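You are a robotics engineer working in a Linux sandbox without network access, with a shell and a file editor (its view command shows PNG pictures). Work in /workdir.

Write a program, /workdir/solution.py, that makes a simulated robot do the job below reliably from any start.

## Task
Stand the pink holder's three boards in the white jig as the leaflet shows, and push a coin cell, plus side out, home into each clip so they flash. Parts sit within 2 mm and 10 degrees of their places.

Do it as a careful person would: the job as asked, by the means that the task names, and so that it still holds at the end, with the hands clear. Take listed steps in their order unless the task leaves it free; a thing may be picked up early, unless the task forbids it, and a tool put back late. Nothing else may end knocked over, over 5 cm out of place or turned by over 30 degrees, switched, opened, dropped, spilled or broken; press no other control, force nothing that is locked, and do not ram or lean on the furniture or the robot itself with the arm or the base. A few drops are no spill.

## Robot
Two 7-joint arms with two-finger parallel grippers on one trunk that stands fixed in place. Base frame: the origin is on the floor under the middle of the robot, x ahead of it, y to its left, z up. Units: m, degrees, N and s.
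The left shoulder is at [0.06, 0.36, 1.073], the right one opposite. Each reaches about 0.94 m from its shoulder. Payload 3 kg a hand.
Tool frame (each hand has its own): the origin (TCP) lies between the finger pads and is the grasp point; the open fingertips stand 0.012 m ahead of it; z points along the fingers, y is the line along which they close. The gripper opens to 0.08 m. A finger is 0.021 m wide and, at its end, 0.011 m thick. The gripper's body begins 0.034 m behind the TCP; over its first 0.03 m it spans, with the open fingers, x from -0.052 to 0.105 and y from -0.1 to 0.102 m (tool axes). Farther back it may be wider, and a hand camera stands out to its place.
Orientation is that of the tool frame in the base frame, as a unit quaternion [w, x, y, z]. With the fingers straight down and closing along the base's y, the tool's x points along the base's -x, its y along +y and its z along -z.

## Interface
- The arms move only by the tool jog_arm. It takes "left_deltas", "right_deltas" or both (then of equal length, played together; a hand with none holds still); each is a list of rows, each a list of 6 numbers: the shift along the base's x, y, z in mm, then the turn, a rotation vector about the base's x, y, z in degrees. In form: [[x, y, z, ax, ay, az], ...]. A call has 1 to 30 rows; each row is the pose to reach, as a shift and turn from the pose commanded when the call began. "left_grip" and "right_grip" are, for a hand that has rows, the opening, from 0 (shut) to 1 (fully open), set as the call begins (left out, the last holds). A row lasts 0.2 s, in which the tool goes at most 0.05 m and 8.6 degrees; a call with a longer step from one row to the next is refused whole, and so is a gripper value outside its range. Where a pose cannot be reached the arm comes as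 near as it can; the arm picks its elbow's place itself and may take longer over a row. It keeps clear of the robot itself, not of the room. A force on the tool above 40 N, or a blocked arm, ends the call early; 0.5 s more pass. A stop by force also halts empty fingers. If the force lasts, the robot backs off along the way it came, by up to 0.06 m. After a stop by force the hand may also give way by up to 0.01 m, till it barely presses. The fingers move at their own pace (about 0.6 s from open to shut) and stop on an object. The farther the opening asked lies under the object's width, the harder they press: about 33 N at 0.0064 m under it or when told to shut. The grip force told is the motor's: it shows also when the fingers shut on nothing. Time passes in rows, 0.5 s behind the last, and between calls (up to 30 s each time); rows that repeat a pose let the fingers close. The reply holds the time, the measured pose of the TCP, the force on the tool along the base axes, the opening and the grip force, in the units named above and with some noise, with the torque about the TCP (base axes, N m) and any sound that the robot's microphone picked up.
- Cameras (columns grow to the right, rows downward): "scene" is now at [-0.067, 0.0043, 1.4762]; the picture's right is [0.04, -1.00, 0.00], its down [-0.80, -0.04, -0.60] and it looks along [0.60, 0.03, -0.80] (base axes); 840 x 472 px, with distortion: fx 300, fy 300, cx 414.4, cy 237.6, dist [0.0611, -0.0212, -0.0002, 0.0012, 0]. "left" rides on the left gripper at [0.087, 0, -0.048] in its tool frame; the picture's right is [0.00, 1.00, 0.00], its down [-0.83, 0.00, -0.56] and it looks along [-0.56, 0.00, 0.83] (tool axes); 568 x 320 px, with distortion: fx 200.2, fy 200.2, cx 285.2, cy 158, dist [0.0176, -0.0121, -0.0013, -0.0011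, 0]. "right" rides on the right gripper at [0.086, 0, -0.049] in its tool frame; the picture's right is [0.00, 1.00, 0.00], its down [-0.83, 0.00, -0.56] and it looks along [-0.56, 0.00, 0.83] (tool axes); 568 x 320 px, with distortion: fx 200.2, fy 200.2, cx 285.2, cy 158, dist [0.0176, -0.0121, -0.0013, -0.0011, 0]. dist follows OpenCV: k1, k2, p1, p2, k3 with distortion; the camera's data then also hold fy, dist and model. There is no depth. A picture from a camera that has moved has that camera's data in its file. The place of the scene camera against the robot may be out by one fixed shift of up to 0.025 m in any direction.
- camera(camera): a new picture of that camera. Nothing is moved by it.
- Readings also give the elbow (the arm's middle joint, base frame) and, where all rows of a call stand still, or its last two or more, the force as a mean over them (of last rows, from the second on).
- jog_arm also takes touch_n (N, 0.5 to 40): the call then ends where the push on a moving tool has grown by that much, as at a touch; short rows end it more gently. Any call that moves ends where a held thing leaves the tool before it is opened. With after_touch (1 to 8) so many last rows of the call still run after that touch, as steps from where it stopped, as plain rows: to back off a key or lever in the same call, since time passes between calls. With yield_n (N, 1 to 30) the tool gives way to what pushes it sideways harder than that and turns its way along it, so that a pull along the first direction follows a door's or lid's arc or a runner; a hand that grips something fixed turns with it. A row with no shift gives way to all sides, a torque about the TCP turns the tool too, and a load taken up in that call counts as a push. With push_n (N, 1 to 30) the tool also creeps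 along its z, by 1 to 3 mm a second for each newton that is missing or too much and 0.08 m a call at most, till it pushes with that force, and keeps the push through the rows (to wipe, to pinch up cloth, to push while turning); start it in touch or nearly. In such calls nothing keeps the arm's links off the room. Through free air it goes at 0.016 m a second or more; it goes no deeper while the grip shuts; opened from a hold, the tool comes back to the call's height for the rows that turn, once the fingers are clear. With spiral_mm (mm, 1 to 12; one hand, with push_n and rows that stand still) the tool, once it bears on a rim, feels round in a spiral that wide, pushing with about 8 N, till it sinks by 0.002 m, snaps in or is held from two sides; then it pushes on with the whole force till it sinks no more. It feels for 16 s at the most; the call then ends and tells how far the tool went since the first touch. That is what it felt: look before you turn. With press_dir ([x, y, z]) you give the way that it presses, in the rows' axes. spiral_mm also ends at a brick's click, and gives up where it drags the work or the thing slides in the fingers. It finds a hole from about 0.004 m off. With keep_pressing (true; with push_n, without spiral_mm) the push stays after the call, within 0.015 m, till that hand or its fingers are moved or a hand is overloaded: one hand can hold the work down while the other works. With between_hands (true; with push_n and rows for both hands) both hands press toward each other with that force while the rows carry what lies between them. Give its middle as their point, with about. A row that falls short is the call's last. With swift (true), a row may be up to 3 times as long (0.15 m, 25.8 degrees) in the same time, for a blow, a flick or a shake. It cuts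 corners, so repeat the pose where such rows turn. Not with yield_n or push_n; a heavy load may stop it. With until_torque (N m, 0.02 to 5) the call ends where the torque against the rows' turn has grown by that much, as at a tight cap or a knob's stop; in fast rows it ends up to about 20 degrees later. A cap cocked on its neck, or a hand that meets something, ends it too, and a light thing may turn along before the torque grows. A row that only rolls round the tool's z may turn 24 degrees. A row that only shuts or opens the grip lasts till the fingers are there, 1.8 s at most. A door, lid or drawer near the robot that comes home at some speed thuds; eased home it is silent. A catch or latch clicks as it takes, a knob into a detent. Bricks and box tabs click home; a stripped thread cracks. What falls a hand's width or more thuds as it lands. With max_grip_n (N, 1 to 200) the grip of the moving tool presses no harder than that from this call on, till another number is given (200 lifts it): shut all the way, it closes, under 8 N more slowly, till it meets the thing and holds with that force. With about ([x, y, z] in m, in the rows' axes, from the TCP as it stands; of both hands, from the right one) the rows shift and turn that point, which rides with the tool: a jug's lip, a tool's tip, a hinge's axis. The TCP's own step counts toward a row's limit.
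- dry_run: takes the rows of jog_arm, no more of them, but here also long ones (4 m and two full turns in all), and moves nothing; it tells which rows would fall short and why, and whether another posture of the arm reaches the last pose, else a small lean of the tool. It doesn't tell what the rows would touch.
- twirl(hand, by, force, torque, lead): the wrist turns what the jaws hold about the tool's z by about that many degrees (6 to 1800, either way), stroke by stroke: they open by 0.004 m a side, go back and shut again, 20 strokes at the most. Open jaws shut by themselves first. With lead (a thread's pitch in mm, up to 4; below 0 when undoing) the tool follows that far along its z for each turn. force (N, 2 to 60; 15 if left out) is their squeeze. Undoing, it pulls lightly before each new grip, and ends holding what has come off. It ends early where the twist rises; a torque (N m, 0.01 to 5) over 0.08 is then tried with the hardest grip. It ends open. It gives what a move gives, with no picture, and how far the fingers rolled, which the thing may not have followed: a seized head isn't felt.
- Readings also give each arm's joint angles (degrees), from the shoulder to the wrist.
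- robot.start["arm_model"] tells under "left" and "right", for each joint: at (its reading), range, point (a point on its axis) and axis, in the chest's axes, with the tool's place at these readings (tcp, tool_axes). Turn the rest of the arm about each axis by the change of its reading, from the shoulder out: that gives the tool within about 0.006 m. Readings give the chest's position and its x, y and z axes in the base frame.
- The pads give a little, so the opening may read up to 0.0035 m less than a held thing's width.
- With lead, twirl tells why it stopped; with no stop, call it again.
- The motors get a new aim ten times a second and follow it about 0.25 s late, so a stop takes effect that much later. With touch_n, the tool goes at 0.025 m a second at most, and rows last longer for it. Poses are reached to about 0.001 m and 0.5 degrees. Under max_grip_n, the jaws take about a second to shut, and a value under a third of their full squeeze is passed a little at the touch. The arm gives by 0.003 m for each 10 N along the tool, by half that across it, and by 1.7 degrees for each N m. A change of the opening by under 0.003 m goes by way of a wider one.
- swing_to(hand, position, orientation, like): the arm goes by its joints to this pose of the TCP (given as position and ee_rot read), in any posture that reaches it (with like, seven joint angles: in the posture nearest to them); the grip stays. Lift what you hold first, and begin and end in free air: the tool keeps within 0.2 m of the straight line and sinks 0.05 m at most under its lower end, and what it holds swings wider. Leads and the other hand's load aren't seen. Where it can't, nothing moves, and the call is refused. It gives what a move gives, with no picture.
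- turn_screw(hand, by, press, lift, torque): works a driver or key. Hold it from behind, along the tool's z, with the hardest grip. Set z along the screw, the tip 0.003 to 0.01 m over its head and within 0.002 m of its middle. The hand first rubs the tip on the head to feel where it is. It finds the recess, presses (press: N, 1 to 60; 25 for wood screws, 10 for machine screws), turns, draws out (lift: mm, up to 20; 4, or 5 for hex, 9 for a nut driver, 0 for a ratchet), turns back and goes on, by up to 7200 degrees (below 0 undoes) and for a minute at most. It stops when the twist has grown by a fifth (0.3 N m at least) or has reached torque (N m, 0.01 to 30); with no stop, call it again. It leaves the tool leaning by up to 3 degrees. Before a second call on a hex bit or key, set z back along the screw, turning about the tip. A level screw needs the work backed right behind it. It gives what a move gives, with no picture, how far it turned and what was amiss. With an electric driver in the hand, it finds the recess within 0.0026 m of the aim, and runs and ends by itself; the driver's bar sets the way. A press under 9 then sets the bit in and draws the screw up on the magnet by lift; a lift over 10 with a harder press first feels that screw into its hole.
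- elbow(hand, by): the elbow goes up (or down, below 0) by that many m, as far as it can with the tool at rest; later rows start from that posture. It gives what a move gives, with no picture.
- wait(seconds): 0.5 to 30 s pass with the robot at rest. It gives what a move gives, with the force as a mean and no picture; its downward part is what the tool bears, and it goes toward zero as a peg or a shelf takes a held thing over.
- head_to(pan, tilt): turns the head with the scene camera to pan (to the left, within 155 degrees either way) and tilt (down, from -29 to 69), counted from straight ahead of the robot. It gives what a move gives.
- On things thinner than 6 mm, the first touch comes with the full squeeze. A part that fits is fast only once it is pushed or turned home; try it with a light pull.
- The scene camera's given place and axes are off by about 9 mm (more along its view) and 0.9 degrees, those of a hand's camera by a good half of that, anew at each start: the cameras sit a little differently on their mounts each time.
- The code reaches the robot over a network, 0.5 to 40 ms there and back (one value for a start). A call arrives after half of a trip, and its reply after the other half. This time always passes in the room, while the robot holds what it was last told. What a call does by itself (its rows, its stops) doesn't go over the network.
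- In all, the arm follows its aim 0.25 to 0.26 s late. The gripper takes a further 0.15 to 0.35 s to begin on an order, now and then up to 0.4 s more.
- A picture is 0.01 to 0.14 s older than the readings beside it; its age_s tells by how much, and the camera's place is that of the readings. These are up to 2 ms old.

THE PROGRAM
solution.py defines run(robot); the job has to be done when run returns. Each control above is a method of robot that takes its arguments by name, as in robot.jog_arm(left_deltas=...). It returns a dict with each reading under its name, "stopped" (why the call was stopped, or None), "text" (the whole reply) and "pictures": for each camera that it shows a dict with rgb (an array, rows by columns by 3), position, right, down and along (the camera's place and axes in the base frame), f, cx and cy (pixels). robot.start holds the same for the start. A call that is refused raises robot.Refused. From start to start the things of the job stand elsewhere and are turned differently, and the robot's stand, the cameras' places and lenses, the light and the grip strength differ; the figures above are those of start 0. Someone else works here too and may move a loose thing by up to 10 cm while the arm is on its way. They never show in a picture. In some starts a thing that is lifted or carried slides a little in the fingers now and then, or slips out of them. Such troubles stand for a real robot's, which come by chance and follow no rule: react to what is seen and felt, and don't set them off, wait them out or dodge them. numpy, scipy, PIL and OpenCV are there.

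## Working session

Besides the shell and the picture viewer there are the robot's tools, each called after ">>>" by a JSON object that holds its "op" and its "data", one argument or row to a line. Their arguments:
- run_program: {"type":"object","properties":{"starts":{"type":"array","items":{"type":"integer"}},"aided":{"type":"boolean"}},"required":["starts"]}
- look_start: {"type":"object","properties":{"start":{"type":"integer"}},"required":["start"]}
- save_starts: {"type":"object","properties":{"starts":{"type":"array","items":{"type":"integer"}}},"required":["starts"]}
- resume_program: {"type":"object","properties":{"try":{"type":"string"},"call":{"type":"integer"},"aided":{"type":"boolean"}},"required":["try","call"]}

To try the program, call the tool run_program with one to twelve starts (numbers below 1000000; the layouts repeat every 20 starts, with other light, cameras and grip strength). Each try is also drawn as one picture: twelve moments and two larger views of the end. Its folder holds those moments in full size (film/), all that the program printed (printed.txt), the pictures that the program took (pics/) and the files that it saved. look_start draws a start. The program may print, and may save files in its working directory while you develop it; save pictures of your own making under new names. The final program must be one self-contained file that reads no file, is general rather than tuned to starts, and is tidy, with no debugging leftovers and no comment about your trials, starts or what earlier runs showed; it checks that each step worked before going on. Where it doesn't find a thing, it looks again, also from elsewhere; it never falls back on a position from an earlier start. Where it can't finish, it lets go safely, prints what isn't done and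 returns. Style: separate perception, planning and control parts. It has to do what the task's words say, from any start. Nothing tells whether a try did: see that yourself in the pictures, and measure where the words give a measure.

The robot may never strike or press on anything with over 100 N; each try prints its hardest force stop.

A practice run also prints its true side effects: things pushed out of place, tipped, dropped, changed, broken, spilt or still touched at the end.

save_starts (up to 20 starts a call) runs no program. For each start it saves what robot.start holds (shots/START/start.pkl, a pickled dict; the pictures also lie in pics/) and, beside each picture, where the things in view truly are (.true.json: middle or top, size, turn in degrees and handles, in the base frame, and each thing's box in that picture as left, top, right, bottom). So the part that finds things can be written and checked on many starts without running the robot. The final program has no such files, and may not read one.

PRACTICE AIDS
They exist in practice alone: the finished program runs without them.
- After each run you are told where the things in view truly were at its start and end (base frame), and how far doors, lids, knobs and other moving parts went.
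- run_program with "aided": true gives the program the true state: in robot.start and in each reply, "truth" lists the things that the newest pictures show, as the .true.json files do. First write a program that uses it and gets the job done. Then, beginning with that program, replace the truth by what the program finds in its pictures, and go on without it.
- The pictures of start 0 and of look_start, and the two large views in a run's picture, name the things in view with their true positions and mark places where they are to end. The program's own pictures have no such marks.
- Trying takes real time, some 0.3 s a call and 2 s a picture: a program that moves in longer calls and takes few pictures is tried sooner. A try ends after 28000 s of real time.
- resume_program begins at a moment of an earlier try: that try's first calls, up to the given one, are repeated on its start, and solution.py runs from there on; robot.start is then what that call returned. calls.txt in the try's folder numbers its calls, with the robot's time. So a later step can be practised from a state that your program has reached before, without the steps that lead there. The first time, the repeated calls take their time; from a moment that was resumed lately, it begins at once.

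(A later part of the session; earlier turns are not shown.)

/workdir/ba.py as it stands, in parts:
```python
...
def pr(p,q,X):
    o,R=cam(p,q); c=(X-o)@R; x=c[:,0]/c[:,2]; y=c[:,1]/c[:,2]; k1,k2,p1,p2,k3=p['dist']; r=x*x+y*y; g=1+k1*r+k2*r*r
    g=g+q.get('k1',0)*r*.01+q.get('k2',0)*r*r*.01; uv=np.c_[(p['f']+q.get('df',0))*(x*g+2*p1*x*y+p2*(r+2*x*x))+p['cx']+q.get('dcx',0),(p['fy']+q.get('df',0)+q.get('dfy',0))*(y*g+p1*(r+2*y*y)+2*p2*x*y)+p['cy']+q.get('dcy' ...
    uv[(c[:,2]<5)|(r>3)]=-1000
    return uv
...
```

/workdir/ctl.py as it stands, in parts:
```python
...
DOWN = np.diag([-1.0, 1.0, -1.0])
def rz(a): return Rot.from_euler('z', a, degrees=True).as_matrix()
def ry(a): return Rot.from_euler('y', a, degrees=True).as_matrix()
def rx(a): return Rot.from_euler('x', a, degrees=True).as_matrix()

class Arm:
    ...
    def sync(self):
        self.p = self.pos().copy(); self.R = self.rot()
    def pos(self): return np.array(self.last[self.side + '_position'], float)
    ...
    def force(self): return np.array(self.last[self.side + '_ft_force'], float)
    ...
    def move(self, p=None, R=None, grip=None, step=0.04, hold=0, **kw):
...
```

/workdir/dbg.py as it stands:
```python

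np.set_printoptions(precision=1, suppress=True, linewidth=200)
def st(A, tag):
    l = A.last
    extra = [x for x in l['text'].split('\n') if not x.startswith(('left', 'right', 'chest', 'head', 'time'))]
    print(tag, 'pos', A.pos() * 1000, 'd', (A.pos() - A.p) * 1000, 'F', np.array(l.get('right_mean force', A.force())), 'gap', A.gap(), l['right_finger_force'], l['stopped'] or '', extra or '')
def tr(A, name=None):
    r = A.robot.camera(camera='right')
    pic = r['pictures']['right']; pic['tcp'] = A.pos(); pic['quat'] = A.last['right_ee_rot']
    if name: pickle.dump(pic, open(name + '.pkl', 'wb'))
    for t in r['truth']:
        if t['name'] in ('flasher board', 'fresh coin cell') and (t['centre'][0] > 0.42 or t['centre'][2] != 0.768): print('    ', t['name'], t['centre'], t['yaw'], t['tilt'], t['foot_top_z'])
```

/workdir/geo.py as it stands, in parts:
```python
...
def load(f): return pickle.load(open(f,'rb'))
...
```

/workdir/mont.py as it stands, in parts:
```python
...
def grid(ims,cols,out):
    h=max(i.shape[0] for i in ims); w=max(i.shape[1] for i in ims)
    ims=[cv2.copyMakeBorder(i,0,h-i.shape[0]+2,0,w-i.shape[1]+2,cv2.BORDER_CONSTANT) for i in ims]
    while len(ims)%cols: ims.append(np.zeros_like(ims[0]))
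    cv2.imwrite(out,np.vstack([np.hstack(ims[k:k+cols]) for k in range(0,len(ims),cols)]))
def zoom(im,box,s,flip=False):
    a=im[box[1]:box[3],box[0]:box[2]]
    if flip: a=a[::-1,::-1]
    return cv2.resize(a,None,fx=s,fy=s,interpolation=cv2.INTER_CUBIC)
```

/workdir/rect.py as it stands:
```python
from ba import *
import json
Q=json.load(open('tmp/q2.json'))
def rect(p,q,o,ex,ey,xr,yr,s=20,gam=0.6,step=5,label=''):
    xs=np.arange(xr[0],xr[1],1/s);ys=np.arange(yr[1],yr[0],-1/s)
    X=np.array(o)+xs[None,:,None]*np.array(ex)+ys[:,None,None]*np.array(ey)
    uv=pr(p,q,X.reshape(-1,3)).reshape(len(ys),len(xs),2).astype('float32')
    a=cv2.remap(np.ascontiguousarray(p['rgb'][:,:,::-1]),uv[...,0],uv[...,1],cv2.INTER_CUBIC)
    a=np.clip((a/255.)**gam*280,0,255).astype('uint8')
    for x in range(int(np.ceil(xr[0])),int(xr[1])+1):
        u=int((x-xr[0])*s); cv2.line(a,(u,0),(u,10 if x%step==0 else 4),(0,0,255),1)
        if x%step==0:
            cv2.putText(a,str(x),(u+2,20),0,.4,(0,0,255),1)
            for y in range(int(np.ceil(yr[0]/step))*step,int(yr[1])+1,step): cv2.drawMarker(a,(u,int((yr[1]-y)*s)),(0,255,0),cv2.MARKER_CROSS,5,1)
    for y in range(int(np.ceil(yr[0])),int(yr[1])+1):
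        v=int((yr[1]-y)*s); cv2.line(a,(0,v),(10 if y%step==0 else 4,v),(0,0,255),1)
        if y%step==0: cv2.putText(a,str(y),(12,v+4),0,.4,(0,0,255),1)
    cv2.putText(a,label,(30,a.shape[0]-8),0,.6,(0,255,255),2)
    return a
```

>>> {"op": "resume_program", "data": {
  "try": "006_start0",
  "call": 97,
  "aided": true
}}

```text
start 0: the program ran to its end; ended at 140 s after 24 calls; force stops 0; side effects: try cell1 is still touched; picture: runs/010_start0/film.png
truly, at the start (base frame, m): flasher board middle [0.41, -0.02, 0.768], turned 0.0 degrees; fresh coin cell middle [0.41, 0.13, 0.768], turned -90.0 degrees; flasher board middle [0.41, -0.06, 0.768], turned -180.0 degrees; fresh coin cell middle [0.41, 0.085, 0.768], turned -90.0 degrees; flasher board middle [0.41, -0.1, 0.768], turned 0.0 degrees; fresh coin cell middle [0.41, 0.04, 0.768], turned -90.0 degrees; leaflet middle [0.671, 0.015, 0.883], turned -90.0 degrees; strip of 14 circuit boards middle [0.822, 0.264, 0.753], turned -93.0 degrees; strip of 13 circuit boards middle [0.816, 0.333, 0.777], turned 74.0 degrees; strip of 11 circuit boards middle [0.795, 0.368, 0.774], turned 87.0 degrees; strip of 13 circuit boards middle [0.837, 0.304, 0.765], turned -94.0 degrees; strip of 13 circuit boards middle [0.835, 0.293, 0.759], turned 88.0 degrees; strip of 14 circuit boards middle [0.829, 0.34, 0.766], turned -91.0 degrees; strip of 14 circuit boards middle [0.843, 0.3, 0.753], turned -92.0 degrees; strip of 14 circuit boards middle [0.84, 0.335, 0.759], turned 91.0 degrees; strip of 14 circuit boards middle [0.821, 0.369, 0.762], turned 94.0 degrees
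truly, at the end (base frame, m): flasher board middle [0.503, 0.072, 0.776], turned -90.0 degrees; fresh coin cell middle [0.502, 0.065, 0.783], turned -90.0 degrees; fresh coin cell middle [0.41, 0.085, 0.768], turned -90.0 degrees; flasher board middle [0.41, -0.1, 0.768], turned 0.0 degrees; fresh coin cell middle [0.41, 0.04, 0.768], turned -90.0 degrees; leaflet middle [0.671, 0.015, 0.883], turned -90.0 degrees; plug charger middle [0.615, 0.585, 0.762], turned 105.0 degrees; strip of 14 circuit boards middle [0.822, 0.264, 0.753], turned -93.0 degrees; parts tray middle [0.86, -0.06, 0.767], turned 87.0 degrees; strip of 13 circuit boards middle [0.835, 0.293, 0.759], turned 88.0 degrees; strip of 13 circuit boards middle [0.837, 0.304, 0.765], turned -94.0 degrees; strip of 13 circuit boards middle [0.816, 0.333, 0.777], turned 74.0 degrees; strip of 14 circuit boards middle [0.843, 0.3, 0.753], turned -92.0 degrees; strip of 11 circuit boards middle [0.795, 0.368, 0.774], turned 87.0 degrees; strip of 14 circuit boards middle [0.829, 0.34, 0.766], turned -91.0 degrees; strip of 14 circuit boards middle [0.84, 0.335, 0.759], turned 91.0 degrees
e 0.0 off 0.7 start sen [12.5  0.3 -0.1] F [ 0.2  0.  -0.4] 
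    s9.5 sen [10.   0.3  0.6] F [ 0.2 -0.6 -1.2] 
    s8.0 sen [9.5 0.3 0.7] F [ 2.8 -0.2 -2.6] 
    s6.5 sen [9.2 0.2 0.7] F [ 7.  -0.3 -1.5] 
    s5.0 sen [8.9 0.1 0.6] F [ 9.4  0.6 -1.3] 
     flasher board [0.503, 0.072, 0.776] -90.0 95 [0.765, 0.786]
     fresh coin cell [0.502, 0.065, 0.784] -90.0 96 [0.773, 0.794]
e -0.7 off 0.7 start sen [11.5 -0.4  0.7] F [-2.3  0.5 -0.4] 
    s9.5 sen [10.  -0.3  0.3] F [ 1.4  0.6 -0.4] 
    s8.0 sen [9.3 0.1 0.3] F [ 2.9  0.8 -0.1] 
    s6.5 sen [9.2 0.1 0.4] F [ 5.   1.1 -1.7] 
    s5.0 sen [8.9 0.3 0.4] F [ 9.3  1.2 -1. ] 
     flasher board [0.503, 0.072, 0.776] -90.0 95 [0.765, 0.786]
     fresh coin cell [0.502, 0.065, 0.784] -90.0 96 [0.773, 0.794]
e 0.7 off 1.5 start sen [12.3  1.   0.2] F [-0.6  0.3 -0.3] 
    s9.5 sen [10.8  0.3  0.5] F [-0.2  0.1 -2.7] 
    s8.0 sen [9.7 0.6 0.7] F [ 2.6  0.1 -2.7] 
    s6.5 sen [9.2 0.1 0.8] F [ 5.8 -0.5 -2.5] 
    s5.0 sen [8.9 0.2 0.8] F [ 9.  -1.2 -1.7] 
     flasher board [0.503, 0.072, 0.776] -90.0 95 [0.765, 0.786]
     fresh coin cell [0.502, 0.065, 0.784] -90.0 96 [0.774, 0.794]
e 0.0 off 2.5 start sen [12.   0.2  0.4] F [ 0.2  1.3 -0.3] 
    s9.5 sen [10.9 -0.3  0.9] F [ 1.8 -0.1 -4.7] 
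    s8.0 sen [ 9.9 -0.2  0.8] F [ 3.9 -0.2 -4.6] 
    s6.5 sen [ 9.3 -0.1  0.8] F [ 5.1  0.1 -4.2] 
    s5.0 sen [ 9.3 -0.1  0.8] F [10.1 -0.4 -3.8] 
     flasher board [0.503, 0.072, 0.776] -90.0 95 [0.765, 0.786]
     fresh coin cell [0.502, 0.065, 0.783] -90.0 96 [0.773, 0.794]
```

```bash
cd /workdir; cat ctl.py dbg.py > solution.py; cat >> solution.py <<'EOF'

def run(robot):
    A = Arm(robot, 'right')
    R90 = rz(90) @ DOWN
    T = ry(-5); u = np.array([0, -1., 0]); v = T @ [0, 0, 1.]; n = T @ [-1., 0, 0]; R = T @ R90
    C = np.array([504.8, 71.2, 776.3]) + 0.4 * u
    a = np.radians(47); d = u * np.cos(a) + v * np.sin(a); e = -u * np.sin(a) + v * np.cos(a)
    def at(s, off, ee=0.7): return (C + d * s + e * ee + n * (2.05 + off) + v * 17) / 1000
    A.p = at(7, -0.5) + v * 0.015; A.R = R
    def pu(s): return (C + d * s + n * (2.05 + 4 + max(0, 10 - s) * 0.15) + v * 22) / 1000
    A.move(pu(16), grip=0.0, hold=4)
    for s in [12, 10, 8, 6, 4, 2, 0, -2, -4, -5, -6, -7, -8]:
        A.move(pu(s), hold=4); st(A, 's%d' % s)
        if np.linalg.norm(A.force()) > 36 or A.pos()[2] < 0.799: break
    tr(A, 'cell3')
    A.move(pu(20), hold=2); st(A, 'back'); tr(A, 'cell4')
EOF
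```

```text
(no output)
```

>>> {"op": "resume_program", "data": {
  "try": "007_start0",
  "call": 114,
  "aided": true
}}

```text
start 0: the program ran to its end; ended at 148 s after 17 calls; force stops 0; side effects: none; picture: runs/011_start0/film.png
truly, at the start (base frame, m): flasher board middle [0.41, -0.02, 0.768], turned 0.0 degrees; fresh coin cell middle [0.41, 0.13, 0.768], turned -90.0 degrees; flasher board middle [0.41, -0.06, 0.768], turned -180.0 degrees; fresh coin cell middle [0.41, 0.085, 0.768], turned -90.0 degrees; flasher board middle [0.41, -0.1, 0.768], turned 0.0 degrees; fresh coin cell middle [0.41, 0.04, 0.768], turned -90.0 degrees; leaflet middle [0.671, 0.015, 0.883], turned -90.0 degrees; strip of 14 circuit boards middle [0.822, 0.264, 0.753], turned -93.0 degrees; strip of 13 circuit boards middle [0.816, 0.333, 0.777], turned 74.0 degrees; strip of 11 circuit boards middle [0.795, 0.368, 0.774], turned 87.0 degrees; strip of 13 circuit boards middle [0.837, 0.304, 0.765], turned -94.0 degrees; strip of 13 circuit boards middle [0.835, 0.293, 0.759], turned 88.0 degrees; strip of 14 circuit boards middle [0.829, 0.34, 0.766], turned -91.0 degrees; strip of 14 circuit boards middle [0.843, 0.3, 0.753], turned -92.0 degrees; strip of 14 circuit boards middle [0.84, 0.335, 0.759], turned 91.0 degrees; strip of 14 circuit boards middle [0.821, 0.369, 0.762], turned 94.0 degrees
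truly, at the end (base frame, m): flasher board middle [0.503, 0.071, 0.776], turned -90.0 degrees; fresh coin cell middle [0.501, 0.065, 0.784], turned -92.0 degrees; fresh coin cell middle [0.41, 0.085, 0.768], turned -90.0 degrees; flasher board middle [0.41, -0.1, 0.768], turned 0.0 degrees; fresh coin cell middle [0.41, 0.04, 0.768], turned -90.0 degrees; leaflet middle [0.671, 0.015, 0.883], turned -90.0 degrees; plug charger middle [0.615, 0.585, 0.762], turned 105.0 degrees; parts tray middle [0.86, -0.06, 0.767], turned 87.0 degrees; strip of 14 circuit boards middle [0.822, 0.264, 0.753], turned -93.0 degrees; strip of 13 circuit boards middle [0.835, 0.293, 0.759], turned 88.0 degrees; strip of 13 circuit boards middle [0.837, 0.304, 0.765], turned -94.0 degrees; strip of 13 circuit boards middle [0.816, 0.333, 0.777], turned 74.0 degrees; strip of 14 circuit boards middle [0.843, 0.3, 0.753], turned -92.0 degrees; strip of 11 circuit boards middle [0.795, 0.368, 0.774], turned 87.0 degrees; strip of 14 circuit boards middle [0.829, 0.34, 0.766], turned -91.0 degrees; strip of 14 circuit boards middle [0.84, 0.335, 0.759], turned 91.0 degrees
s12 pos [496.5  62.4 806.4] d [ 0.4 -0.2 -0. ] F [-0.1  0.1 -0.1] gap 0.0 25.5  
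s10 pos [496.8  63.9 805.6] d [ 0.6 -0.1  0.6] F [0.1 0.1 0.1] gap 0.0 25.8  
s8 pos [496.9  64.7 805.5] d [ 0.9 -0.6  2. ] F [-0.6 -1.7  3.5] gap 0.0 25.7  
s6 pos [496.7  66.6 805.2] d [ 0.8 -0.1  3.2] F [-0.3 -3.6  5.5] gap 0.0 25.3  
s4 pos [496.8  67.6 804.9] d [ 1.1 -0.5  4.4] F [-0.8 -5.1  8.3] gap 0.0 25.6  
s2 pos [497.1  68.1 804.8] d [ 1.6 -1.3  5.8] F [-2.  -7.7 13. ] gap 0.0 24.9  
s0 pos [497.3  69.1 804.8] d [ 1.9 -1.7  7.2] F [-2.3 -8.5 15.6] gap 0.0 25.5  
s-2 pos [496.8  70.  804.5] d [ 1.6 -2.2  8.4] F [-2.1 -9.4 17.2] gap 0.0 25.6  
s-4 pos [496.8  71.3 804.6] d [ 1.8 -2.2 10. ] F [ -2.2 -11.4  21.7] gap 0.0 25.9  
s-5 pos [497.   71.7 804.6] d [ 2.1 -2.5 10.7] F [ -2.7 -11.   22.1] gap 0.0 24.9  
s-6 pos [496.9  72.8 804.7] d [ 2.1 -2.1 11.6] F [ -3.2 -12.3  24.5] gap 0.0 25.8  
s-7 pos [497.2  73.  804.7] d [ 2.4 -2.6 12.3] F [ -3.9 -12.5  26.2] gap 0.0 26.2  
s-8 pos [497.1  73.3 804.4] d [ 2.4 -3.  12.8] F [ -3.1 -14.1  25.6] gap 0.0 25.7  
     flasher board [0.503, 0.072, 0.775] -90.0 94 [0.765, 0.786]
     fresh coin cell [0.502, 0.066, 0.784] -91.0 95 [0.773, 0.794]
back pos [495.   57.6 812.5] d [-0.6  0.4  0.2] F [-0.4 -0.2  0.3] gap 0.0 25.5  
     flasher board [0.503, 0.071, 0.776] -90.0 95 [0.766, 0.787]
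     fresh coin cell [0.501, 0.065, 0.784] -92.0 97 [0.774, 0.795]
```

```bash
cd /workdir; cat ctl.py dbg.py > solution.py; cat >> solution.py <<'EOF'

CAM = np.array([0.086, 0, -0.049]) + np.array([0.0043, 0.0028, 0.0005])
def run(robot):
    A = Arm(robot, 'right')
    R90 = rz(90) @ DOWN
    A.move([0.505, 0.071, 0.85], R90, grip=1.0)
    T = ry(-5); u = np.array([0, -1., 0]); v = T @ [0, 0, 1.]; n = T @ [-1., 0, 0]
    C = np.array([504.8, 71.2, 776.3]) / 1000
    for i, (el, dist, off) in enumerate([(47, 0.065, 0.002), (60, 0.06, 0.002), (80, 0.052, 0.002), (47, 0.065, 0.012), (60, 0.06, -0.01)]):
        R = T @ rx(10) @ R90
        a = np.radians(el)
        A.move(C + n * off + dist * (u * np.cos(a) + v * np.sin(a)) - R @ CAM, R, hold=3); st(A, 'v'); tr(A, 'v%d' % i)
EOF
```

```text
(no output)
```

>>> {"op": "resume_program", "data": {
  "try": "004_start0",
  "call": 76,
  "aided": true
}}

```text
start 0: the program ran to its end; ended at 94 s after 11 calls; force stops 0; side effects: none; picture: runs/012_start0/film.png
truly, at the start (base frame, m): flasher board middle [0.41, -0.02, 0.768], turned 0.0 degrees; fresh coin cell middle [0.41, 0.13, 0.768], turned -90.0 degrees; flasher board middle [0.41, -0.06, 0.768], turned -180.0 degrees; fresh coin cell middle [0.41, 0.085, 0.768], turned -90.0 degrees; flasher board middle [0.41, -0.1, 0.768], turned 0.0 degrees; fresh coin cell middle [0.41, 0.04, 0.768], turned -90.0 degrees; leaflet middle [0.671, 0.015, 0.883], turned -90.0 degrees; strip of 14 circuit boards middle [0.822, 0.264, 0.753], turned -93.0 degrees; strip of 13 circuit boards middle [0.816, 0.333, 0.777], turned 74.0 degrees; strip of 11 circuit boards middle [0.795, 0.368, 0.774], turned 87.0 degrees; strip of 13 circuit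 boards middle [0.837, 0.304, 0.765], turned -94.0 degrees; strip of 13 circuit boards middle [0.835, 0.293, 0.759], turned 88.0 degrees; strip of 14 circuit boards middle [0.829, 0.34, 0.766], turned -91.0 degrees; strip of 14 circuit boards middle [0.843, 0.3, 0.753], turned -92.0 degrees; strip of 14 circuit boards middle [0.84, 0.335, 0.759], turned 91.0 degrees; strip of 14 circuit boards middle [0.821, 0.369, 0.762], turned 94.0 degrees
truly, at the end (base frame, m): flasher board middle [0.503, 0.071, 0.776], turned -90.0 degrees; fresh coin cell middle [0.41, 0.13, 0.768], turned -90.0 degrees; fresh coin cell middle [0.41, 0.085, 0.768], turned -90.0 degrees; flasher board middle [0.41, -0.1, 0.768], turned 0.0 degrees; fresh coin cell middle [0.41, 0.04, 0.768], turned -90.0 degrees; leaflet middle [0.671, 0.015, 0.883], turned -90.0 degrees; strip of 14 circuit boards middle [0.822, 0.264, 0.753], turned -93.0 degrees; plug charger middle [0.615, 0.585, 0.762], turned 105.0 degrees; strip of 13 circuit boards middle [0.835, 0.293, 0.759], turned 88.0 degrees; strip of 13 circuit boards middle [0.816, 0.333, 0.777], turned 74.0 degrees; strip of 11 circuit boards middle [0.795, 0.368, 0.774], turned 87.0 degrees; strip of 13 circuit boards middle [0.837, 0.304, 0.765], turned -94.0 degrees; strip of 14 circuit boards middle [0.843, 0.3, 0.753], turned -92.0 degrees; strip of 14 circuit boards middle [0.829, 0.34, 0.766], turned -91.0 degrees; strip of 14 circuit boards middle [0.84, 0.335, 0.759], turned 91.0 degrees; strip of 14 circuit boards middle [0.821, 0.369, 0.762], turned 94.0 degrees
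v pos [505.5 123.1 793.5] d [ 1.3 -1.1  1.7] F [ 0.2  0.7 -0.3] gap 0.0803 0.2  
     flasher board [0.503, 0.071, 0.776] -90.0 94 [0.766, 0.787]
v pos [505.  138.6 797.8] d [1.1 0.  1.6] F [0.1 0.3 0.2] gap 0.0803 0.1  
     flasher board [0.503, 0.071, 0.776] -90.0 94 [0.766, 0.787]
v pos [504.  159.1 796.6] d [ 0.1 -0.4  1.2] F [0.  0.4 0. ] gap 0.0803 0.1  
     flasher board [0.503, 0.071, 0.776] -90.0 94 [0.766, 0.787]
v pos [494.1 124.8 791.5] d [-0.2  0.6  0.6] F [-0.5 -0.1  0.4] gap 0.0803 0.1  
     flasher board [0.503, 0.071, 0.776] -90.0 94 [0.766, 0.787]
v pos [515.4 138.2 796.8] d [-0.4 -0.4 -0.4] F [ 0.4  0.3 -0.1] gap 0.0803 0.0  
     flasher board [0.503, 0.071, 0.776] -90.0 94 [0.766, 0.787]
```

```bash
cd /workdir; python3 -c "
from rect import *
q=json.load(open('tmp/qr0.json'))
d='runs/012_start0/'
def Z(n):
    p=load(d+n+'.pkl'); u,v=pr(p,q,np.array([[503,71.2,776.3]]))[0].astype(int); v=np.clip(v,55,265)
    a=zoom(p['rgb'][:,:,::-1],(u-25,v-55,u+25,v+55),6,True); a=np.clip((a/255.)**0.55*300,0,255).astype('uint8'); cv2.putText(a,n,(5,20),0,0.7,(0,255,255),2); return a
grid([Z('v%d'%i) for i in range(5)],5,'tmp/a.png')
"
```

```text
(no output)
```

View /workdir/tmp/a.png

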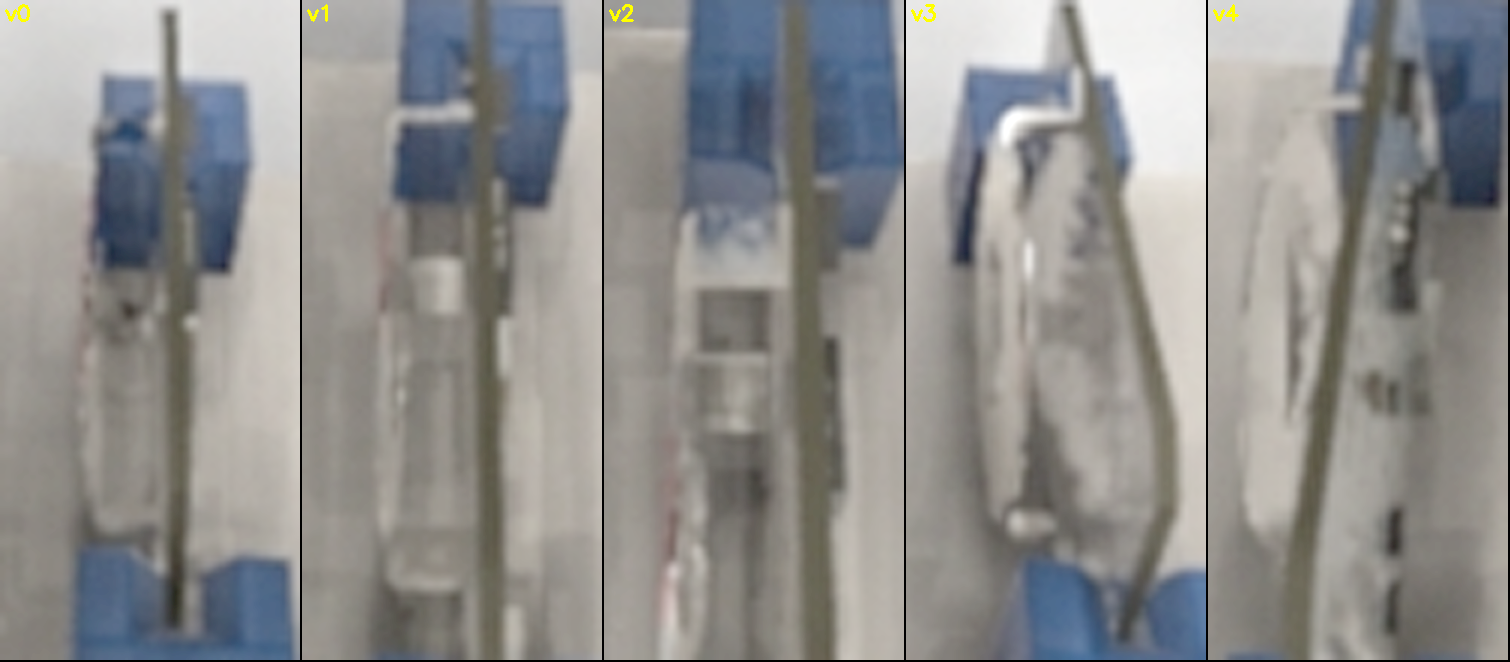

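```bash
cd /workdir; cat ctl.py dbg.py > solution.py; cat >> solution.py <<'EOF'

def run(robot):
    L = Arm(robot, 'left'); A = Arm(robot, 'right')
    L.move([0.42, 0.55, 1.05])
    R90 = rz(90) @ DOWN
    A.move([0.45, -0.1, 0.95], R90)
    for y, yaw, ys in [(-0.02, 179.9, 0.0712), (-0.06, 0, 0.015), (-0.1, 179.9, -0.0412)]:
        A.move([0.41, y, 0.82], rz(yaw) @ DOWN, grip=0.2)
        A.move([0.41, y, 0.7805], step=0.01, hold=1)
        A.move(grip=0.0, hold=4)
        A.move([0.41, y, 0.82], step=0.01)
        A.move([0.504, ys, 0.82], R90)
        A.move([0.504, ys, 0.80], step=0.005)
        A.move([0.504, ys, 0.788], step=0.002, hold=2); st(A, 'in')
        A.move([0.504, ys, 0.781], step=0.002, hold=3); st(A, 'press')
        A.move([0.504, ys, 0.788], step=0.002, hold=1)
        A.move(grip=0.2, hold=3)
        A.move([0.504, ys, 0.82], step=0.01)
    tr(A)
    for y, ys, lean in [(0.13, 0.0712, 5), (0.085, 0.015, 0), (0.04, -0.0412, -3)]:
        T = ry(-lean); u = np.array([0, -1., 0]); v = T @ [0, 0, 1.]; n = T @ [-1., 0, 0]; R = T @ R90
        C = np.array([505.2 - 0.08 * lean, ys * 1000, 776.3]) + 0.4 * u
        a = np.radians(47); d = u * np.cos(a) + v * np.sin(a); e = -u * np.sin(a) + v * np.cos(a)
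        def at(s, off, ee=0.0): return (C + d * s + e * ee + n * (2.05 + off) + v * 17) / 1000
        B = np.array([d, e, n])
        def rep(tag): print(tag, 'sen', B @ ((A.pos() - at(0, 0, 0)) * 1000), 'F', B @ np.array(A.last.get('right_mean force', A.force())), [x for x in A.last['text'].split('\n') if not x.startswith(('left', 'right', 'chest', 'head', 'time'))] or '')
        A.move([0.41, y, 0.82], R90, grip=0.15)
        A.move([0.41, y, 0.785], step=0.01, hold=1)
        A.move(grip=0.0, hold=4)
        A.move([0.41, y, 0.825], step=0.01)
        A.move(at(40, 3), R)
        A.move(at(21, 3), step=0.005, hold=1)
        A.move(at(21, -0.2), hold=1)
        A.move(at(10, -0.2), step=0.001, hold=2); rep('at10')
        for s in (8, 6, 4):
            A.move(at(s, 0), step=0.001, hold=2); rep(' s%d' % s)
        A.move(at(9, 0))
        A.move(grip=0.12, hold=3)
        A.move(A.p + v * 0.015, step=0.005)
        def pu(s): return (C + d * s + n * (2.05 + 4) + v * 22 + u * 2) / 1000
        A.move(pu(16), grip=0.0, hold=4)
        for s in (6, 2, -2, -6):
            A.move(pu(s), step=0.002, hold=2); rep(' p%d' % s)
        A.move(pu(6)); A.move(A.p + v * 0.025); tr(A)
EOF
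```

```text
(no output)
```

>>> {"op": "run_program", "data": {
  "starts": [0],
  "aided": true
}}

```text
start 0: the program ran to its end; ended at 159 s after 102 calls; force stops 0; side effects: none; picture: runs/013_start0/film.png
truly, at the start (base frame, m): flasher board middle [0.41, -0.02, 0.768], turned 0.0 degrees; fresh coin cell middle [0.41, 0.13, 0.768], turned -90.0 degrees; flasher board middle [0.41, -0.06, 0.768], turned -180.0 degrees; fresh coin cell middle [0.41, 0.085, 0.768], turned -90.0 degrees; flasher board middle [0.41, -0.1, 0.768], turned 0.0 degrees; fresh coin cell middle [0.41, 0.04, 0.768], turned -90.0 degrees; leaflet middle [0.671, 0.015, 0.883], turned -90.0 degrees; strip of 14 circuit boards middle [0.822, 0.264, 0.753], turned -93.0 degrees; strip of 13 circuit boards middle [0.816, 0.333, 0.777], turned 74.0 degrees; strip of 11 circuit boards middle [0.795, 0.368, 0.774], turned 87.0 degrees; strip of 13 circuit boards middle [0.837, 0.304, 0.765], turned -94.0 degrees; strip of 13 circuit boards middle [0.835, 0.293, 0.759], turned 88.0 degrees; strip of 14 circuit boards middle [0.829, 0.34, 0.766], turned -91.0 degrees; strip of 14 circuit boards middle [0.843, 0.3, 0.753], turned -92.0 degrees; strip of 14 circuit boards middle [0.84, 0.335, 0.759], turned 91.0 degrees; strip of 14 circuit boards middle [0.821, 0.369, 0.762], turned 94.0 degrees
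truly, at the end (base frame, m): flasher board middle [0.503, 0.072, 0.776], turned -90.0 degrees; fresh coin cell middle [0.501, 0.064, 0.783], turned -92.0 degrees; flasher board middle [0.503, 0.015, 0.776], turned -90.0 degrees; flasher board middle [0.503, -0.041, 0.776], turned -90.0 degrees; fresh coin cell middle [0.501, -0.048, 0.783], turned -91.0 degrees; leaflet middle [0.671, 0.015, 0.883], turned -90.0 degrees; plug charger middle [0.615, 0.585, 0.762], turned 105.0 degrees
.1  0.2] F [-0.1 -0.1  0.4] gap 0.0052 33.2  
press pos [504.   71.4 788.1] d [0.  0.2 7.1] F [-5.  -4.5 15.3] gap 0.0052 33.2  
in pos [503.9  15.3 788. ] d [-0.1  0.3  0. ] F [-0.2 -0.4  0.8] gap 0.0053 32.7  
press pos [504.   15.4 787.8] d [0.  0.4 6.8] F [-5.2 -4.7 15.5] gap 0.0053 33.7  
in pos [503.8 -41.3 788.6] d [-0.2 -0.1  0.6] F [-0.5 -0.4  1.8] gap 0.0052 32.8  
press pos [503.9 -41.  788.4] d [-0.1  0.2  7.4] F [-5.3 -3.6 16.5] gap 0.0052 33.3  
     flasher board [0.503, 0.071, 0.776] -90.0 95 [0.766, 0.787]
     flasher board [0.503, 0.015, 0.776] -90.0 95 [0.766, 0.787]
     flasher board [0.503, -0.041, 0.776] -90.0 95 [0.766, 0.787]
at10 sen [10.8  0.1  0.2] F [1.3 1.3 0.4] 
 s8 sen [10.2  0.2  0. ] F [5.8 1.7 0.7] 
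 s6 sen [10.   0.2 -0.2] F [9.6 1.6 1.7] 
 s4 sen [ 9.7  0.4 -0.6] F [14.6  1.4  2.1] 
 p6 sen [13.3  3.   3.3] F [6.8 1.5 0.6] 
 p2 sen [11.7  4.5  2. ] F [11.1  2.8  0.5] 
 p-2 sen [10.2  6.1  1.8] F [18.6  4.6  0.4] 
 p-6 sen [8.8 6.9 0.9] F [26.1  6.6  1.3] 
     flasher board [0.503, 0.071, 0.776] -90.0 95 [0.766, 0.787]
     fresh coin cell [0.501, 0.064, 0.783] -92.0 97 [0.773, 0.793]
     flasher board [0.503, 0.015, 0.776] -90.0 95 [0.766, 0.787]
     flasher board [0.503, -0.041, 0.776] -90.0 95 [0.766, 0.787]
at10 sen [10.5  0.1 -0.1] F [1.6 0.5 0.1] 
 s8 sen [10.1  0.2 -0.1] F [5.6 1.5 1.1] 
 s6 sen [ 9.6  0.1 -0.3] F [10.1  1.3  1.9] 
 s4 sen [ 9.2  0.7 -0.8] F [15.3  0.7  3.1] 
 p6 sen [12.6  3.2  3.5] F [4.  1.5 0.2] 
 p2 sen [10.6  4.9  2.7] F [9.8 3.7 1.1] 
 p-2 sen [9.2 5.8 2.7] F [14.7  5.   1.3] 
 p-6 sen [7.5 7.8 1.9] F [21.8  8.   1.8] 
     fresh coin cell [0.501, 0.064, 0.783] -92.0 97 [0.773, 0.793]
     flasher board [0.503, 0.015, 0.776] -90.0 95 [0.766, 0.787]
     fresh coin cell [0.502, 0.008, 0.783] -91.0 96 [0.773, 0.793]
     flasher board [0.503, -0.041, 0.776] -90.0 95 [0.766, 0.787]
at10 sen [10.5  0.2 -0. ] F [ 0.7 -0.1  0.1] 
 s8 sen [ 9.9  0.1 -0.1] F [6.3 0.8 1.9] 
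 s6 sen [ 9.7  0.2 -0.2] F [10.2  0.8  2.8] 
 s4 sen [ 9.5  0.3 -0.4] F [13.6  1.2  3.8] 
 p6 sen [12.7  3.3  3.6] F [5.2 1.8 0.4] 
 p2 sen [11.2  4.4  2.3] F [11.   4.   1.6] 
 p-2 sen [9.8 5.7 2.5] F [18.2  6.6  2.6] 
 p-6 sen [8.  6.8 2. ] F [23.4  7.3  2.1] 
     fresh coin cell [0.501, 0.064, 0.783] -92.0 97 [0.773, 0.793]
     fresh coin cell [0.502, 0.008, 0.783] -91.0 97 [0.773, 0.793]
     flasher board [0.503, -0.041, 0.776] -90.0 95 [0.766, 0.787]
     fresh coin cell [0.501, -0.048, 0.783] -91.0 97 [0.773, 0.793]
```

```bash
cd /workdir; head -32 runs/013_start0/printed.txt
```

```text
in pos [503.9  71.1 788.2] d [-0.1 -0.1  0.2] F [-0.1 -0.1  0.4] gap 0.0052 33.2  
press pos [504.   71.4 788.1] d [0.  0.2 7.1] F [-5.  -4.5 15.3] gap 0.0052 33.2  
in pos [503.9  15.3 788. ] d [-0.1  0.3  0. ] F [-0.2 -0.4  0.8] gap 0.0053 32.7  
press pos [504.   15.4 787.8] d [0.  0.4 6.8] F [-5.2 -4.7 15.5] gap 0.0053 33.7  
in pos [503.8 -41.3 788.6] d [-0.2 -0.1  0.6] F [-0.5 -0.4  1.8] gap 0.0052 32.8  
press pos [503.9 -41.  788.4] d [-0.1  0.2  7.4] F [-5.3 -3.6 16.5] gap 0.0052 33.3  
     flasher board [0.503, 0.071, 0.776] -90.0 95 [0.766, 0.787]
     flasher board [0.503, 0.015, 0.776] -90.0 95 [0.766, 0.787]
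     flasher board [0.503, -0.041, 0.776] -90.0 95 [0.766, 0.787]
at10 sen [10.8  0.1  0.2] F [1.3 1.3 0.4] 
 s8 sen [10.2  0.2  0. ] F [5.8 1.7 0.7] 
 s6 sen [10.   0.2 -0.2] F [9.6 1.6 1.7] 
 s4 sen [ 9.7  0.4 -0.6] F [14.6  1.4  2.1] 
 p6 sen [13.3  3.   3.3] F [6.8 1.5 0.6] 
 p2 sen [11.7  4.5  2. ] F [11.1  2.8  0.5] 
 p-2 sen [10.2  6.1  1.8] F [18.6  4.6  0.4] 
 p-6 sen [8.8 6.9 0.9] F [26.1  6.6  1.3] 
     flasher board [0.503, 0.071, 0.776] -90.0 95 [0.766, 0.787]
     fresh coin cell [0.501, 0.064, 0.783] -92.0 97 [0.773, 0.793]
     flasher board [0.503, 0.015, 0.776] -90.0 95 [0.766, 0.787]
     flasher board [0.503, -0.041, 0.776] -90.0 95 [0.766, 0.787]
at10 sen [10.5  0.1 -0.1] F [1.6 0.5 0.1] 
 s8 sen [10.1  0.2 -0.1] F [5.6 1.5 1.1] 
 s6 sen [ 9.6  0.1 -0.3] F [10.1  1.3  1.9] 
 s4 sen [ 9.2  0.7 -0.8] F [15.3  0.7  3.1] 
 p6 sen [12.6  3.2  3.5] F [4.  1.5 0.2] 
 p2 sen [10.6  4.9  2.7] F [9.8 3.7 1.1] 
 p-2 sen [9.2 5.8 2.7] F [14.7  5.   1.3] 
 p-6 sen [7.5 7.8 1.9] F [21.8  8.   1.8] 
     fresh coin cell [0.501, 0.064, 0.783] -92.0 97 [0.773, 0.793]
     flasher board [0.503, 0.015, 0.776] -90.0 95 [0.766, 0.787]
     fresh coin cell [0.502, 0.008, 0.783] -91.0 96 [0.773, 0.793]
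```

```bash
cd /workdir; cat ctl.py dbg.py > solution.py; cat >> solution.py <<'EOF'

def run(robot):
    A = Arm(robot, 'right')
    R90 = rz(90) @ DOWN
    T = ry(-5); u = np.array([0, -1., 0]); v = T @ [0, 0, 1.]; n = T @ [-1., 0, 0]; R = T @ R90
    a = np.radians(47); d = u * np.cos(a) + v * np.sin(a); e = -u * np.sin(a) + v * np.cos(a)
    B = np.array([d, e, n])
    for ys, mode in [(-41.2, 'slow'), (15, 'push_n'), (71.2, 'fast')]:
        C = np.array([504.8, ys, 776.3]) + 0.4 * u
        def pu(s): return (C + d * (s + 10) + n * (2.05 + 0.12 * max(0, 10 - s)) + u * 9 + v * 12) / 1000
        def rep(tag): print(tag, 'sen', B @ ((A.pos() - pu(0)) * 1000), 'F', B @ np.array(A.last.get('right_mean force', A.force())), [x for x in A.last['text'].split('\n') if not x.startswith(('left', 'right', 'chest', 'head', 'time'))] or '')
        A.move(pu(14) + [0, 0, 0.02], R, grip=0.0)
        A.move(pu(10), step=0.01, hold=2); rep(mode)
        if mode == 'slow':
            for s in (0, -3, -5, -6, -7):
                A.move(pu(s), step=0.002, hold=10); rep(' p%d' % s)
                if A.last['stopped']: break
        elif mode == 'push_n':
            A.last = robot.jog_arm(right_deltas=[[0] * 6] * 20, push_n=30, press_dir=[float(x) for x in -d], spiral_mm=2); rep('spiral'); A.sync()
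        else:
            A.move(pu(-20), step=0.01, hold=2); rep('fast')
        A.move(pu(14), step=0.01); A.move(A.p + v * 0.025); tr(A)
EOF
```

```text
(no output)
```

>>> {"op": "resume_program", "data": {
  "try": "013_start0",
  "call": 102,
  "aided": true
}}

```text
start 0: the program ran to its end; ended at 200 s after 21 calls; force stops 2, the hardest at 58 N; side effects: none; picture: runs/014_start0/film.png
truly, at the start (base frame, m): flasher board middle [0.41, -0.02, 0.768], turned 0.0 degrees; fresh coin cell middle [0.41, 0.13, 0.768], turned -90.0 degrees; flasher board middle [0.41, -0.06, 0.768], turned -180.0 degrees; fresh coin cell middle [0.41, 0.085, 0.768], turned -90.0 degrees; flasher board middle [0.41, -0.1, 0.768], turned 0.0 degrees; fresh coin cell middle [0.41, 0.04, 0.768], turned -90.0 degrees; leaflet middle [0.671, 0.015, 0.883], turned -90.0 degrees; strip of 14 circuit boards middle [0.822, 0.264, 0.753], turned -93.0 degrees; strip of 13 circuit boards middle [0.816, 0.333, 0.777], turned 74.0 degrees; strip of 11 circuit boards middle [0.795, 0.368, 0.774], turned 87.0 degrees; strip of 13 circuit boards middle [0.837, 0.304, 0.765], turned -94.0 degrees; strip of 13 circuit boards middle [0.835, 0.293, 0.759], turned 88.0 degrees; strip of 14 circuit boards middle [0.829, 0.34, 0.766], turned -91.0 degrees; strip of 14 circuit boards middle [0.843, 0.3, 0.753], turned -92.0 degrees; strip of 14 circuit boards middle [0.84, 0.335, 0.759], turned 91.0 degrees; strip of 14 circuit boards middle [0.821, 0.369, 0.762], turned 94.0 degrees
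truly, at the end (base frame, m): flasher board middle [0.503, 0.071, 0.776], turned -90.0 degrees; fresh coin cell middle [0.501, 0.064, 0.783], turned -92.0 degrees; flasher board middle [0.503, 0.015, 0.776], turned -90.0 degrees; fresh coin cell middle [0.502, 0.01, 0.781], turned -91.0 degrees; flasher board middle [0.557, 0.008, 0.753], turned -4.0 degrees; fresh coin cell middle [0.563, 0.044, 0.752], turned -25.0 degrees; leaflet middle [0.671, 0.015, 0.883], turned -90.0 degrees; plug charger middle [0.615, 0.585, 0.762], turned 105.0 degrees; strip of 14 circuit boards middle [0.822, 0.264, 0.753], turned -93.0 degrees; strip of 13 circuit boards middle [0.835, 0.293, 0.759], turned 88.0 degrees; strip of 13 circuit boards middle [0.837, 0.304, 0.765], turned -94.0 degrees; strip of 13 circuit boards middle [0.816, 0.333, 0.777], turned 74.0 degrees; strip of 14 circuit boards middle [0.843, 0.3, 0.753], turned -92.0 degrees; strip of 11 circuit boards middle [0.795, 0.368, 0.774], turned 87.0 degrees; strip of 14 circuit boards middle [0.829, 0.34, 0.766], turned -91.0 degrees
slow sen [10.6 -0.3 -1.6] F [0.7 0.2 0. ] 
 p0 sen [ 8.9  0.9 -2.5] F [25.8  1.4  1.3] 
 p-3 sen [ 8.7  1.1 -2.9] F [32.2  1.6  2. ] 
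 p-5 sen [ 8.5  1.1 -2.9] F [37.7  2.5  1.3] 
stopped stopped in row 2 (right hand): the force on the tool passed its limit at 42 N (the readings are from after the stop); the commanded pose is now the measured one
 p-6 sen [ 9.4  1.9 -3.4] F [ 1.6 -0.2 -0.8] ['stops so far: 1, the hardest at 42 N', 'stopped in row 2 (right hand): the force on the tool passed its limit at 42 N (the readings are from after the stop); the commanded pose is now the measured one']
     flasher board [0.503, 0.071, 0.776] -90.0 95 [0.766, 0.787]
     fresh coin cell [0.502, 0.064, 0.783] -91.0 97 [0.773, 0.793]
     fresh coin cell [0.502, 0.008, 0.783] -90.0 96 [0.773, 0.794]
     flasher board [0.501, -0.043, 0.805] -89.0 94 [0.792, 0.819]
     fresh coin cell [0.5, -0.051, 0.811] -91.0 95 [0.8, 0.822]
push_n sen [ 8.2 -0.3 -1.2] F [ 0.2  0.5 -0.5] ['stops so far: 1, the hardest at 42 N']
spiral sen [ 6.1 -0.7 -3.5] F [7.9 0.4 0.1] ['the right tool went since the first touch: [0.0014, -0.0002, -0.0003]', 'stops so far: 1, the hardest at 42 N']
     fresh coin cell [0.502, 0.064, 0.783] -91.0 97 [0.773, 0.793]
     flasher board [0.503, 0.015, 0.776] -90.0 95 [0.766, 0.787]
     fresh coin cell [0.502, 0.01, 0.781] -91.0 96 [0.77, 0.791]
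     flasher board [0.557, 0.008, 0.753] -4.0 0 [0.75, 0.756]
     fresh coin cell [0.563, 0.044, 0.752] -25.0 0 [0.75, 0.753]
fast sen [ 9.8  1.  -0.4] F [6.5 3.3 0.3] ['stops so far: 1, the hardest at 42 N']
stopped stopped in row 3 (right hand): the force on the tool passed its limit at 58 N (the readings are from after the stop); the commanded pose is now the measured one
fast sen [ 8.7  3.1 -3. ] F [6.  1.1 0.6] ['stops so far: 2, the hardest at 58 N', 'stopped in row 3 (right hand): the force on the tool passed its limit at 58 N (the readings are from after the stop); the commanded pose is now the measured one']
     flasher board [0.503, 0.071, 0.776] -90.0 95 [0.766, 0.787]
     fresh coin cell [0.501, 0.064, 0.783] -92.0 97 [0.773, 0.793]
     flasher board [0.503, 0.015, 0.776] -90.0 95 [0.766, 0.787]
     fresh coin cell [0.502, 0.01, 0.781] -91.0 96 [0.77, 0.791]
     flasher board [0.557, 0.008, 0.753] -4.0 0 [0.75, 0.756]
     fresh coin cell [0.563, 0.044, 0.752] -25.0 0 [0.75, 0.753]
```

```bash
cd /workdir; tail -14 runs/014_start0/calls.txt | tr '\n' ';'; cat ctl.py dbg.py > solution.py; cat >> solution.py <<'EOF'

def run(robot):
    A = Arm(robot, 'right')
    R90 = rz(90) @ DOWN
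    T = ry(-5); u = np.array([0, -1., 0]); v = T @ [0, 0, 1.]; n = T @ [-1., 0, 0]; R = T @ R90
    a = np.radians(47); d = u * np.cos(a) + v * np.sin(a); e = -u * np.sin(a) + v * np.cos(a)
    B = np.array([d, e, n])
    for ys in [15]:
        C = np.array([504.8, ys, 776.3]) + 0.4 * u
        def pu(s): return (C + d * (s + 10) + n * (2.05 + 4) + u * 9 + v * 12) / 1000
        def rep(tag): print(tag, 'sen', B @ ((A.pos() - pu(0)) * 1000), 'F', B @ np.array(A.last.get('right_mean force', A.force())), [x for x in A.last['text'].split('\n') if not x.startswith(('left', 'right', 'chest', 'head', 'time', 'stops'))] or '')
        A.move([0.505, ys / 1000, 0.83], grip=1.0)
        A.move([0.52, ys / 1000, 0.83], ry(-20) @ DOWN)
        A.move([0.535, ys / 1000, 0.808], hold=3); tr(A, 'front')
        A.move([0.505, ys / 1000, 0.84])
        A.move(pu(14) + [0, 0, 0.02], R, grip=0.0)
        A.move(pu(10), step=0.01, hold=2)
        for s in (7, 6, 5, 4, 3, 2, 1, 0, -1, -2):
            A.move(pu(s), step=0.002, hold=2); rep(' p%d' % s)
            if A.last['stopped']: break
        A.move(pu(14), step=0.01); A.move(A.p + v * 0.025); tr(A)
EOF
```

```text
110 173.7 s jog_arm;111 173.7 s camera;112 174.6 s jog_arm;113 176.7 s jog_arm;114 193.8 s jog_arm;115 194.5 s jog_arm;116 195.2 s jog_arm;117 195.2 s camera;118 196.1 s jog_arm;119 197.6 s jog_arm;120 198.7 s jog_arm;121 199.4 s jog_arm;122 200.2 s jog_arm;123 200.2 s camera;
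```

>>> {"op": "resume_program", "data": {
  "try": "014_start0",
  "call": 123,
  "aided": true
}}

```text
start 0: the program ran to its end; ended at 224 s after 20 calls; force stops 2, the hardest at 58 N; side effects: none; picture: runs/015_start0/film.png
truly, at the start (base frame, m): flasher board middle [0.41, -0.02, 0.768], turned 0.0 degrees; fresh coin cell middle [0.41, 0.13, 0.768], turned -90.0 degrees; flasher board middle [0.41, -0.06, 0.768], turned -180.0 degrees; fresh coin cell middle [0.41, 0.085, 0.768], turned -90.0 degrees; flasher board middle [0.41, -0.1, 0.768], turned 0.0 degrees; fresh coin cell middle [0.41, 0.04, 0.768], turned -90.0 degrees; leaflet middle [0.671, 0.015, 0.883], turned -90.0 degrees; strip of 14 circuit boards middle [0.822, 0.264, 0.753], turned -93.0 degrees; strip of 13 circuit boards middle [0.816, 0.333, 0.777], turned 74.0 degrees; strip of 11 circuit boards middle [0.795, 0.368, 0.774], turned 87.0 degrees; strip of 13 circuit boards middle [0.837, 0.304, 0.765], turned -94.0 degrees; strip of 13 circuit boards middle [0.835, 0.293, 0.759], turned 88.0 degrees; strip of 14 circuit boards middle [0.829, 0.34, 0.766], turned -91.0 degrees; strip of 14 circuit boards middle [0.843, 0.3, 0.753], turned -92.0 degrees; strip of 14 circuit boards middle [0.84, 0.335, 0.759], turned 91.0 degrees; strip of 14 circuit boards middle [0.821, 0.369, 0.762], turned 94.0 degrees
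truly, at the end (base frame, m): flasher board middle [0.503, 0.071, 0.776], turned -90.0 degrees; fresh coin cell middle [0.501, 0.064, 0.783], turned -92.0 degrees; flasher board middle [0.503, 0.016, 0.776], turned -91.0 degrees; fresh coin cell middle [0.502, 0.01, 0.781], turned -91.0 degrees; flasher board middle [0.557, 0.008, 0.753], turned -4.0 degrees; fresh coin cell middle [0.563, 0.044, 0.752], turned -25.0 degrees; leaflet middle [0.671, 0.015, 0.883], turned -90.0 degrees; plug charger middle [0.615, 0.585, 0.762], turned 105.0 degrees; parts tray middle [0.86, -0.06, 0.767], turned 87.0 degrees; strip of 14 circuit boards middle [0.822, 0.264, 0.753], turned -93.0 degrees
     flasher board [0.503, 0.071, 0.776] -90.0 95 [0.766, 0.787]
     fresh coin cell [0.501, 0.064, 0.783] -92.0 97 [0.773, 0.793]
     flasher board [0.503, 0.015, 0.776] -90.0 95 [0.766, 0.787]
     fresh coin cell [0.502, 0.01, 0.781] -91.0 96 [0.77, 0.791]
     fresh coin cell [0.563, 0.044, 0.752] -25.0 0 [0.75, 0.753]
 p7 sen [ 7.3  0.  -0.5] F [-0.4 -0.2  0.1] 
 p6 sen [ 6.5  0.4 -0.7] F [ 1.6  0.3 -0.1] 
 p5 sen [ 6.2  0.6 -0.7] F [3.3 0.6 0.2] 
 p4 sen [ 5.9  0.6 -0.6] F [ 5.9  1.4 -0. ] 
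 p3 sen [ 5.8  0.8 -0.8] F [8.1 0.5 0.7] 
 p2 sen [ 5.7  0.7 -1.1] F [10.3  1.1  1.1] 
 p1 sen [ 5.6  0.9 -1.6] F [12.7  0.   1.1] 
 p0 sen [ 5.5  0.9 -2.1] F [16.3  0.   1.2] 
 p-1 sen [ 5.4  0.7 -2.5] F [18.8  1.1  2.1] 
 p-2 sen [ 5.4  0.8 -2.5] F [20.   0.2  0.6] 
     flasher board [0.503, 0.071, 0.776] -90.0 95 [0.766, 0.787]
     fresh coin cell [0.501, 0.064, 0.783] -92.0 97 [0.773, 0.793]
     flasher board [0.503, 0.016, 0.776] -91.0 93 [0.766, 0.787]
     fresh coin cell [0.502, 0.01, 0.781] -91.0 93 [0.77, 0.791]
     flasher board [0.557, 0.008, 0.753] -4.0 0 [0.75, 0.756]
     fresh coin cell [0.563, 0.044, 0.752] -25.0 0 [0.75, 0.753]
```

```bash
cd /workdir; python3 -c "
from rect import *
q=json.load(open('tmp/qr0.json'))
d='runs/015_start0/'
f=load(d+'front.pkl')
s,c=np.sin(np.radians(5)),np.cos(np.radians(5))
up=np.array([-s,0,c]);n=np.array([-c,0,-s]);o=np.array([505.7,15,766])+up*10.5
cv2.imwrite('tmp/a.png',np.hstack([rect(f,q,o+n*4,[0,-1,0],up,(-19,22),(-13,22),s=14,gam=.6,label='clip plane'),rect(f,q,o+n*4+[0,56.2,0],[0,-1,0],up,(-19,22),(-13,22),s=14,gam=.6,label='clip plane')]))
"
```

```text
(no output)
```

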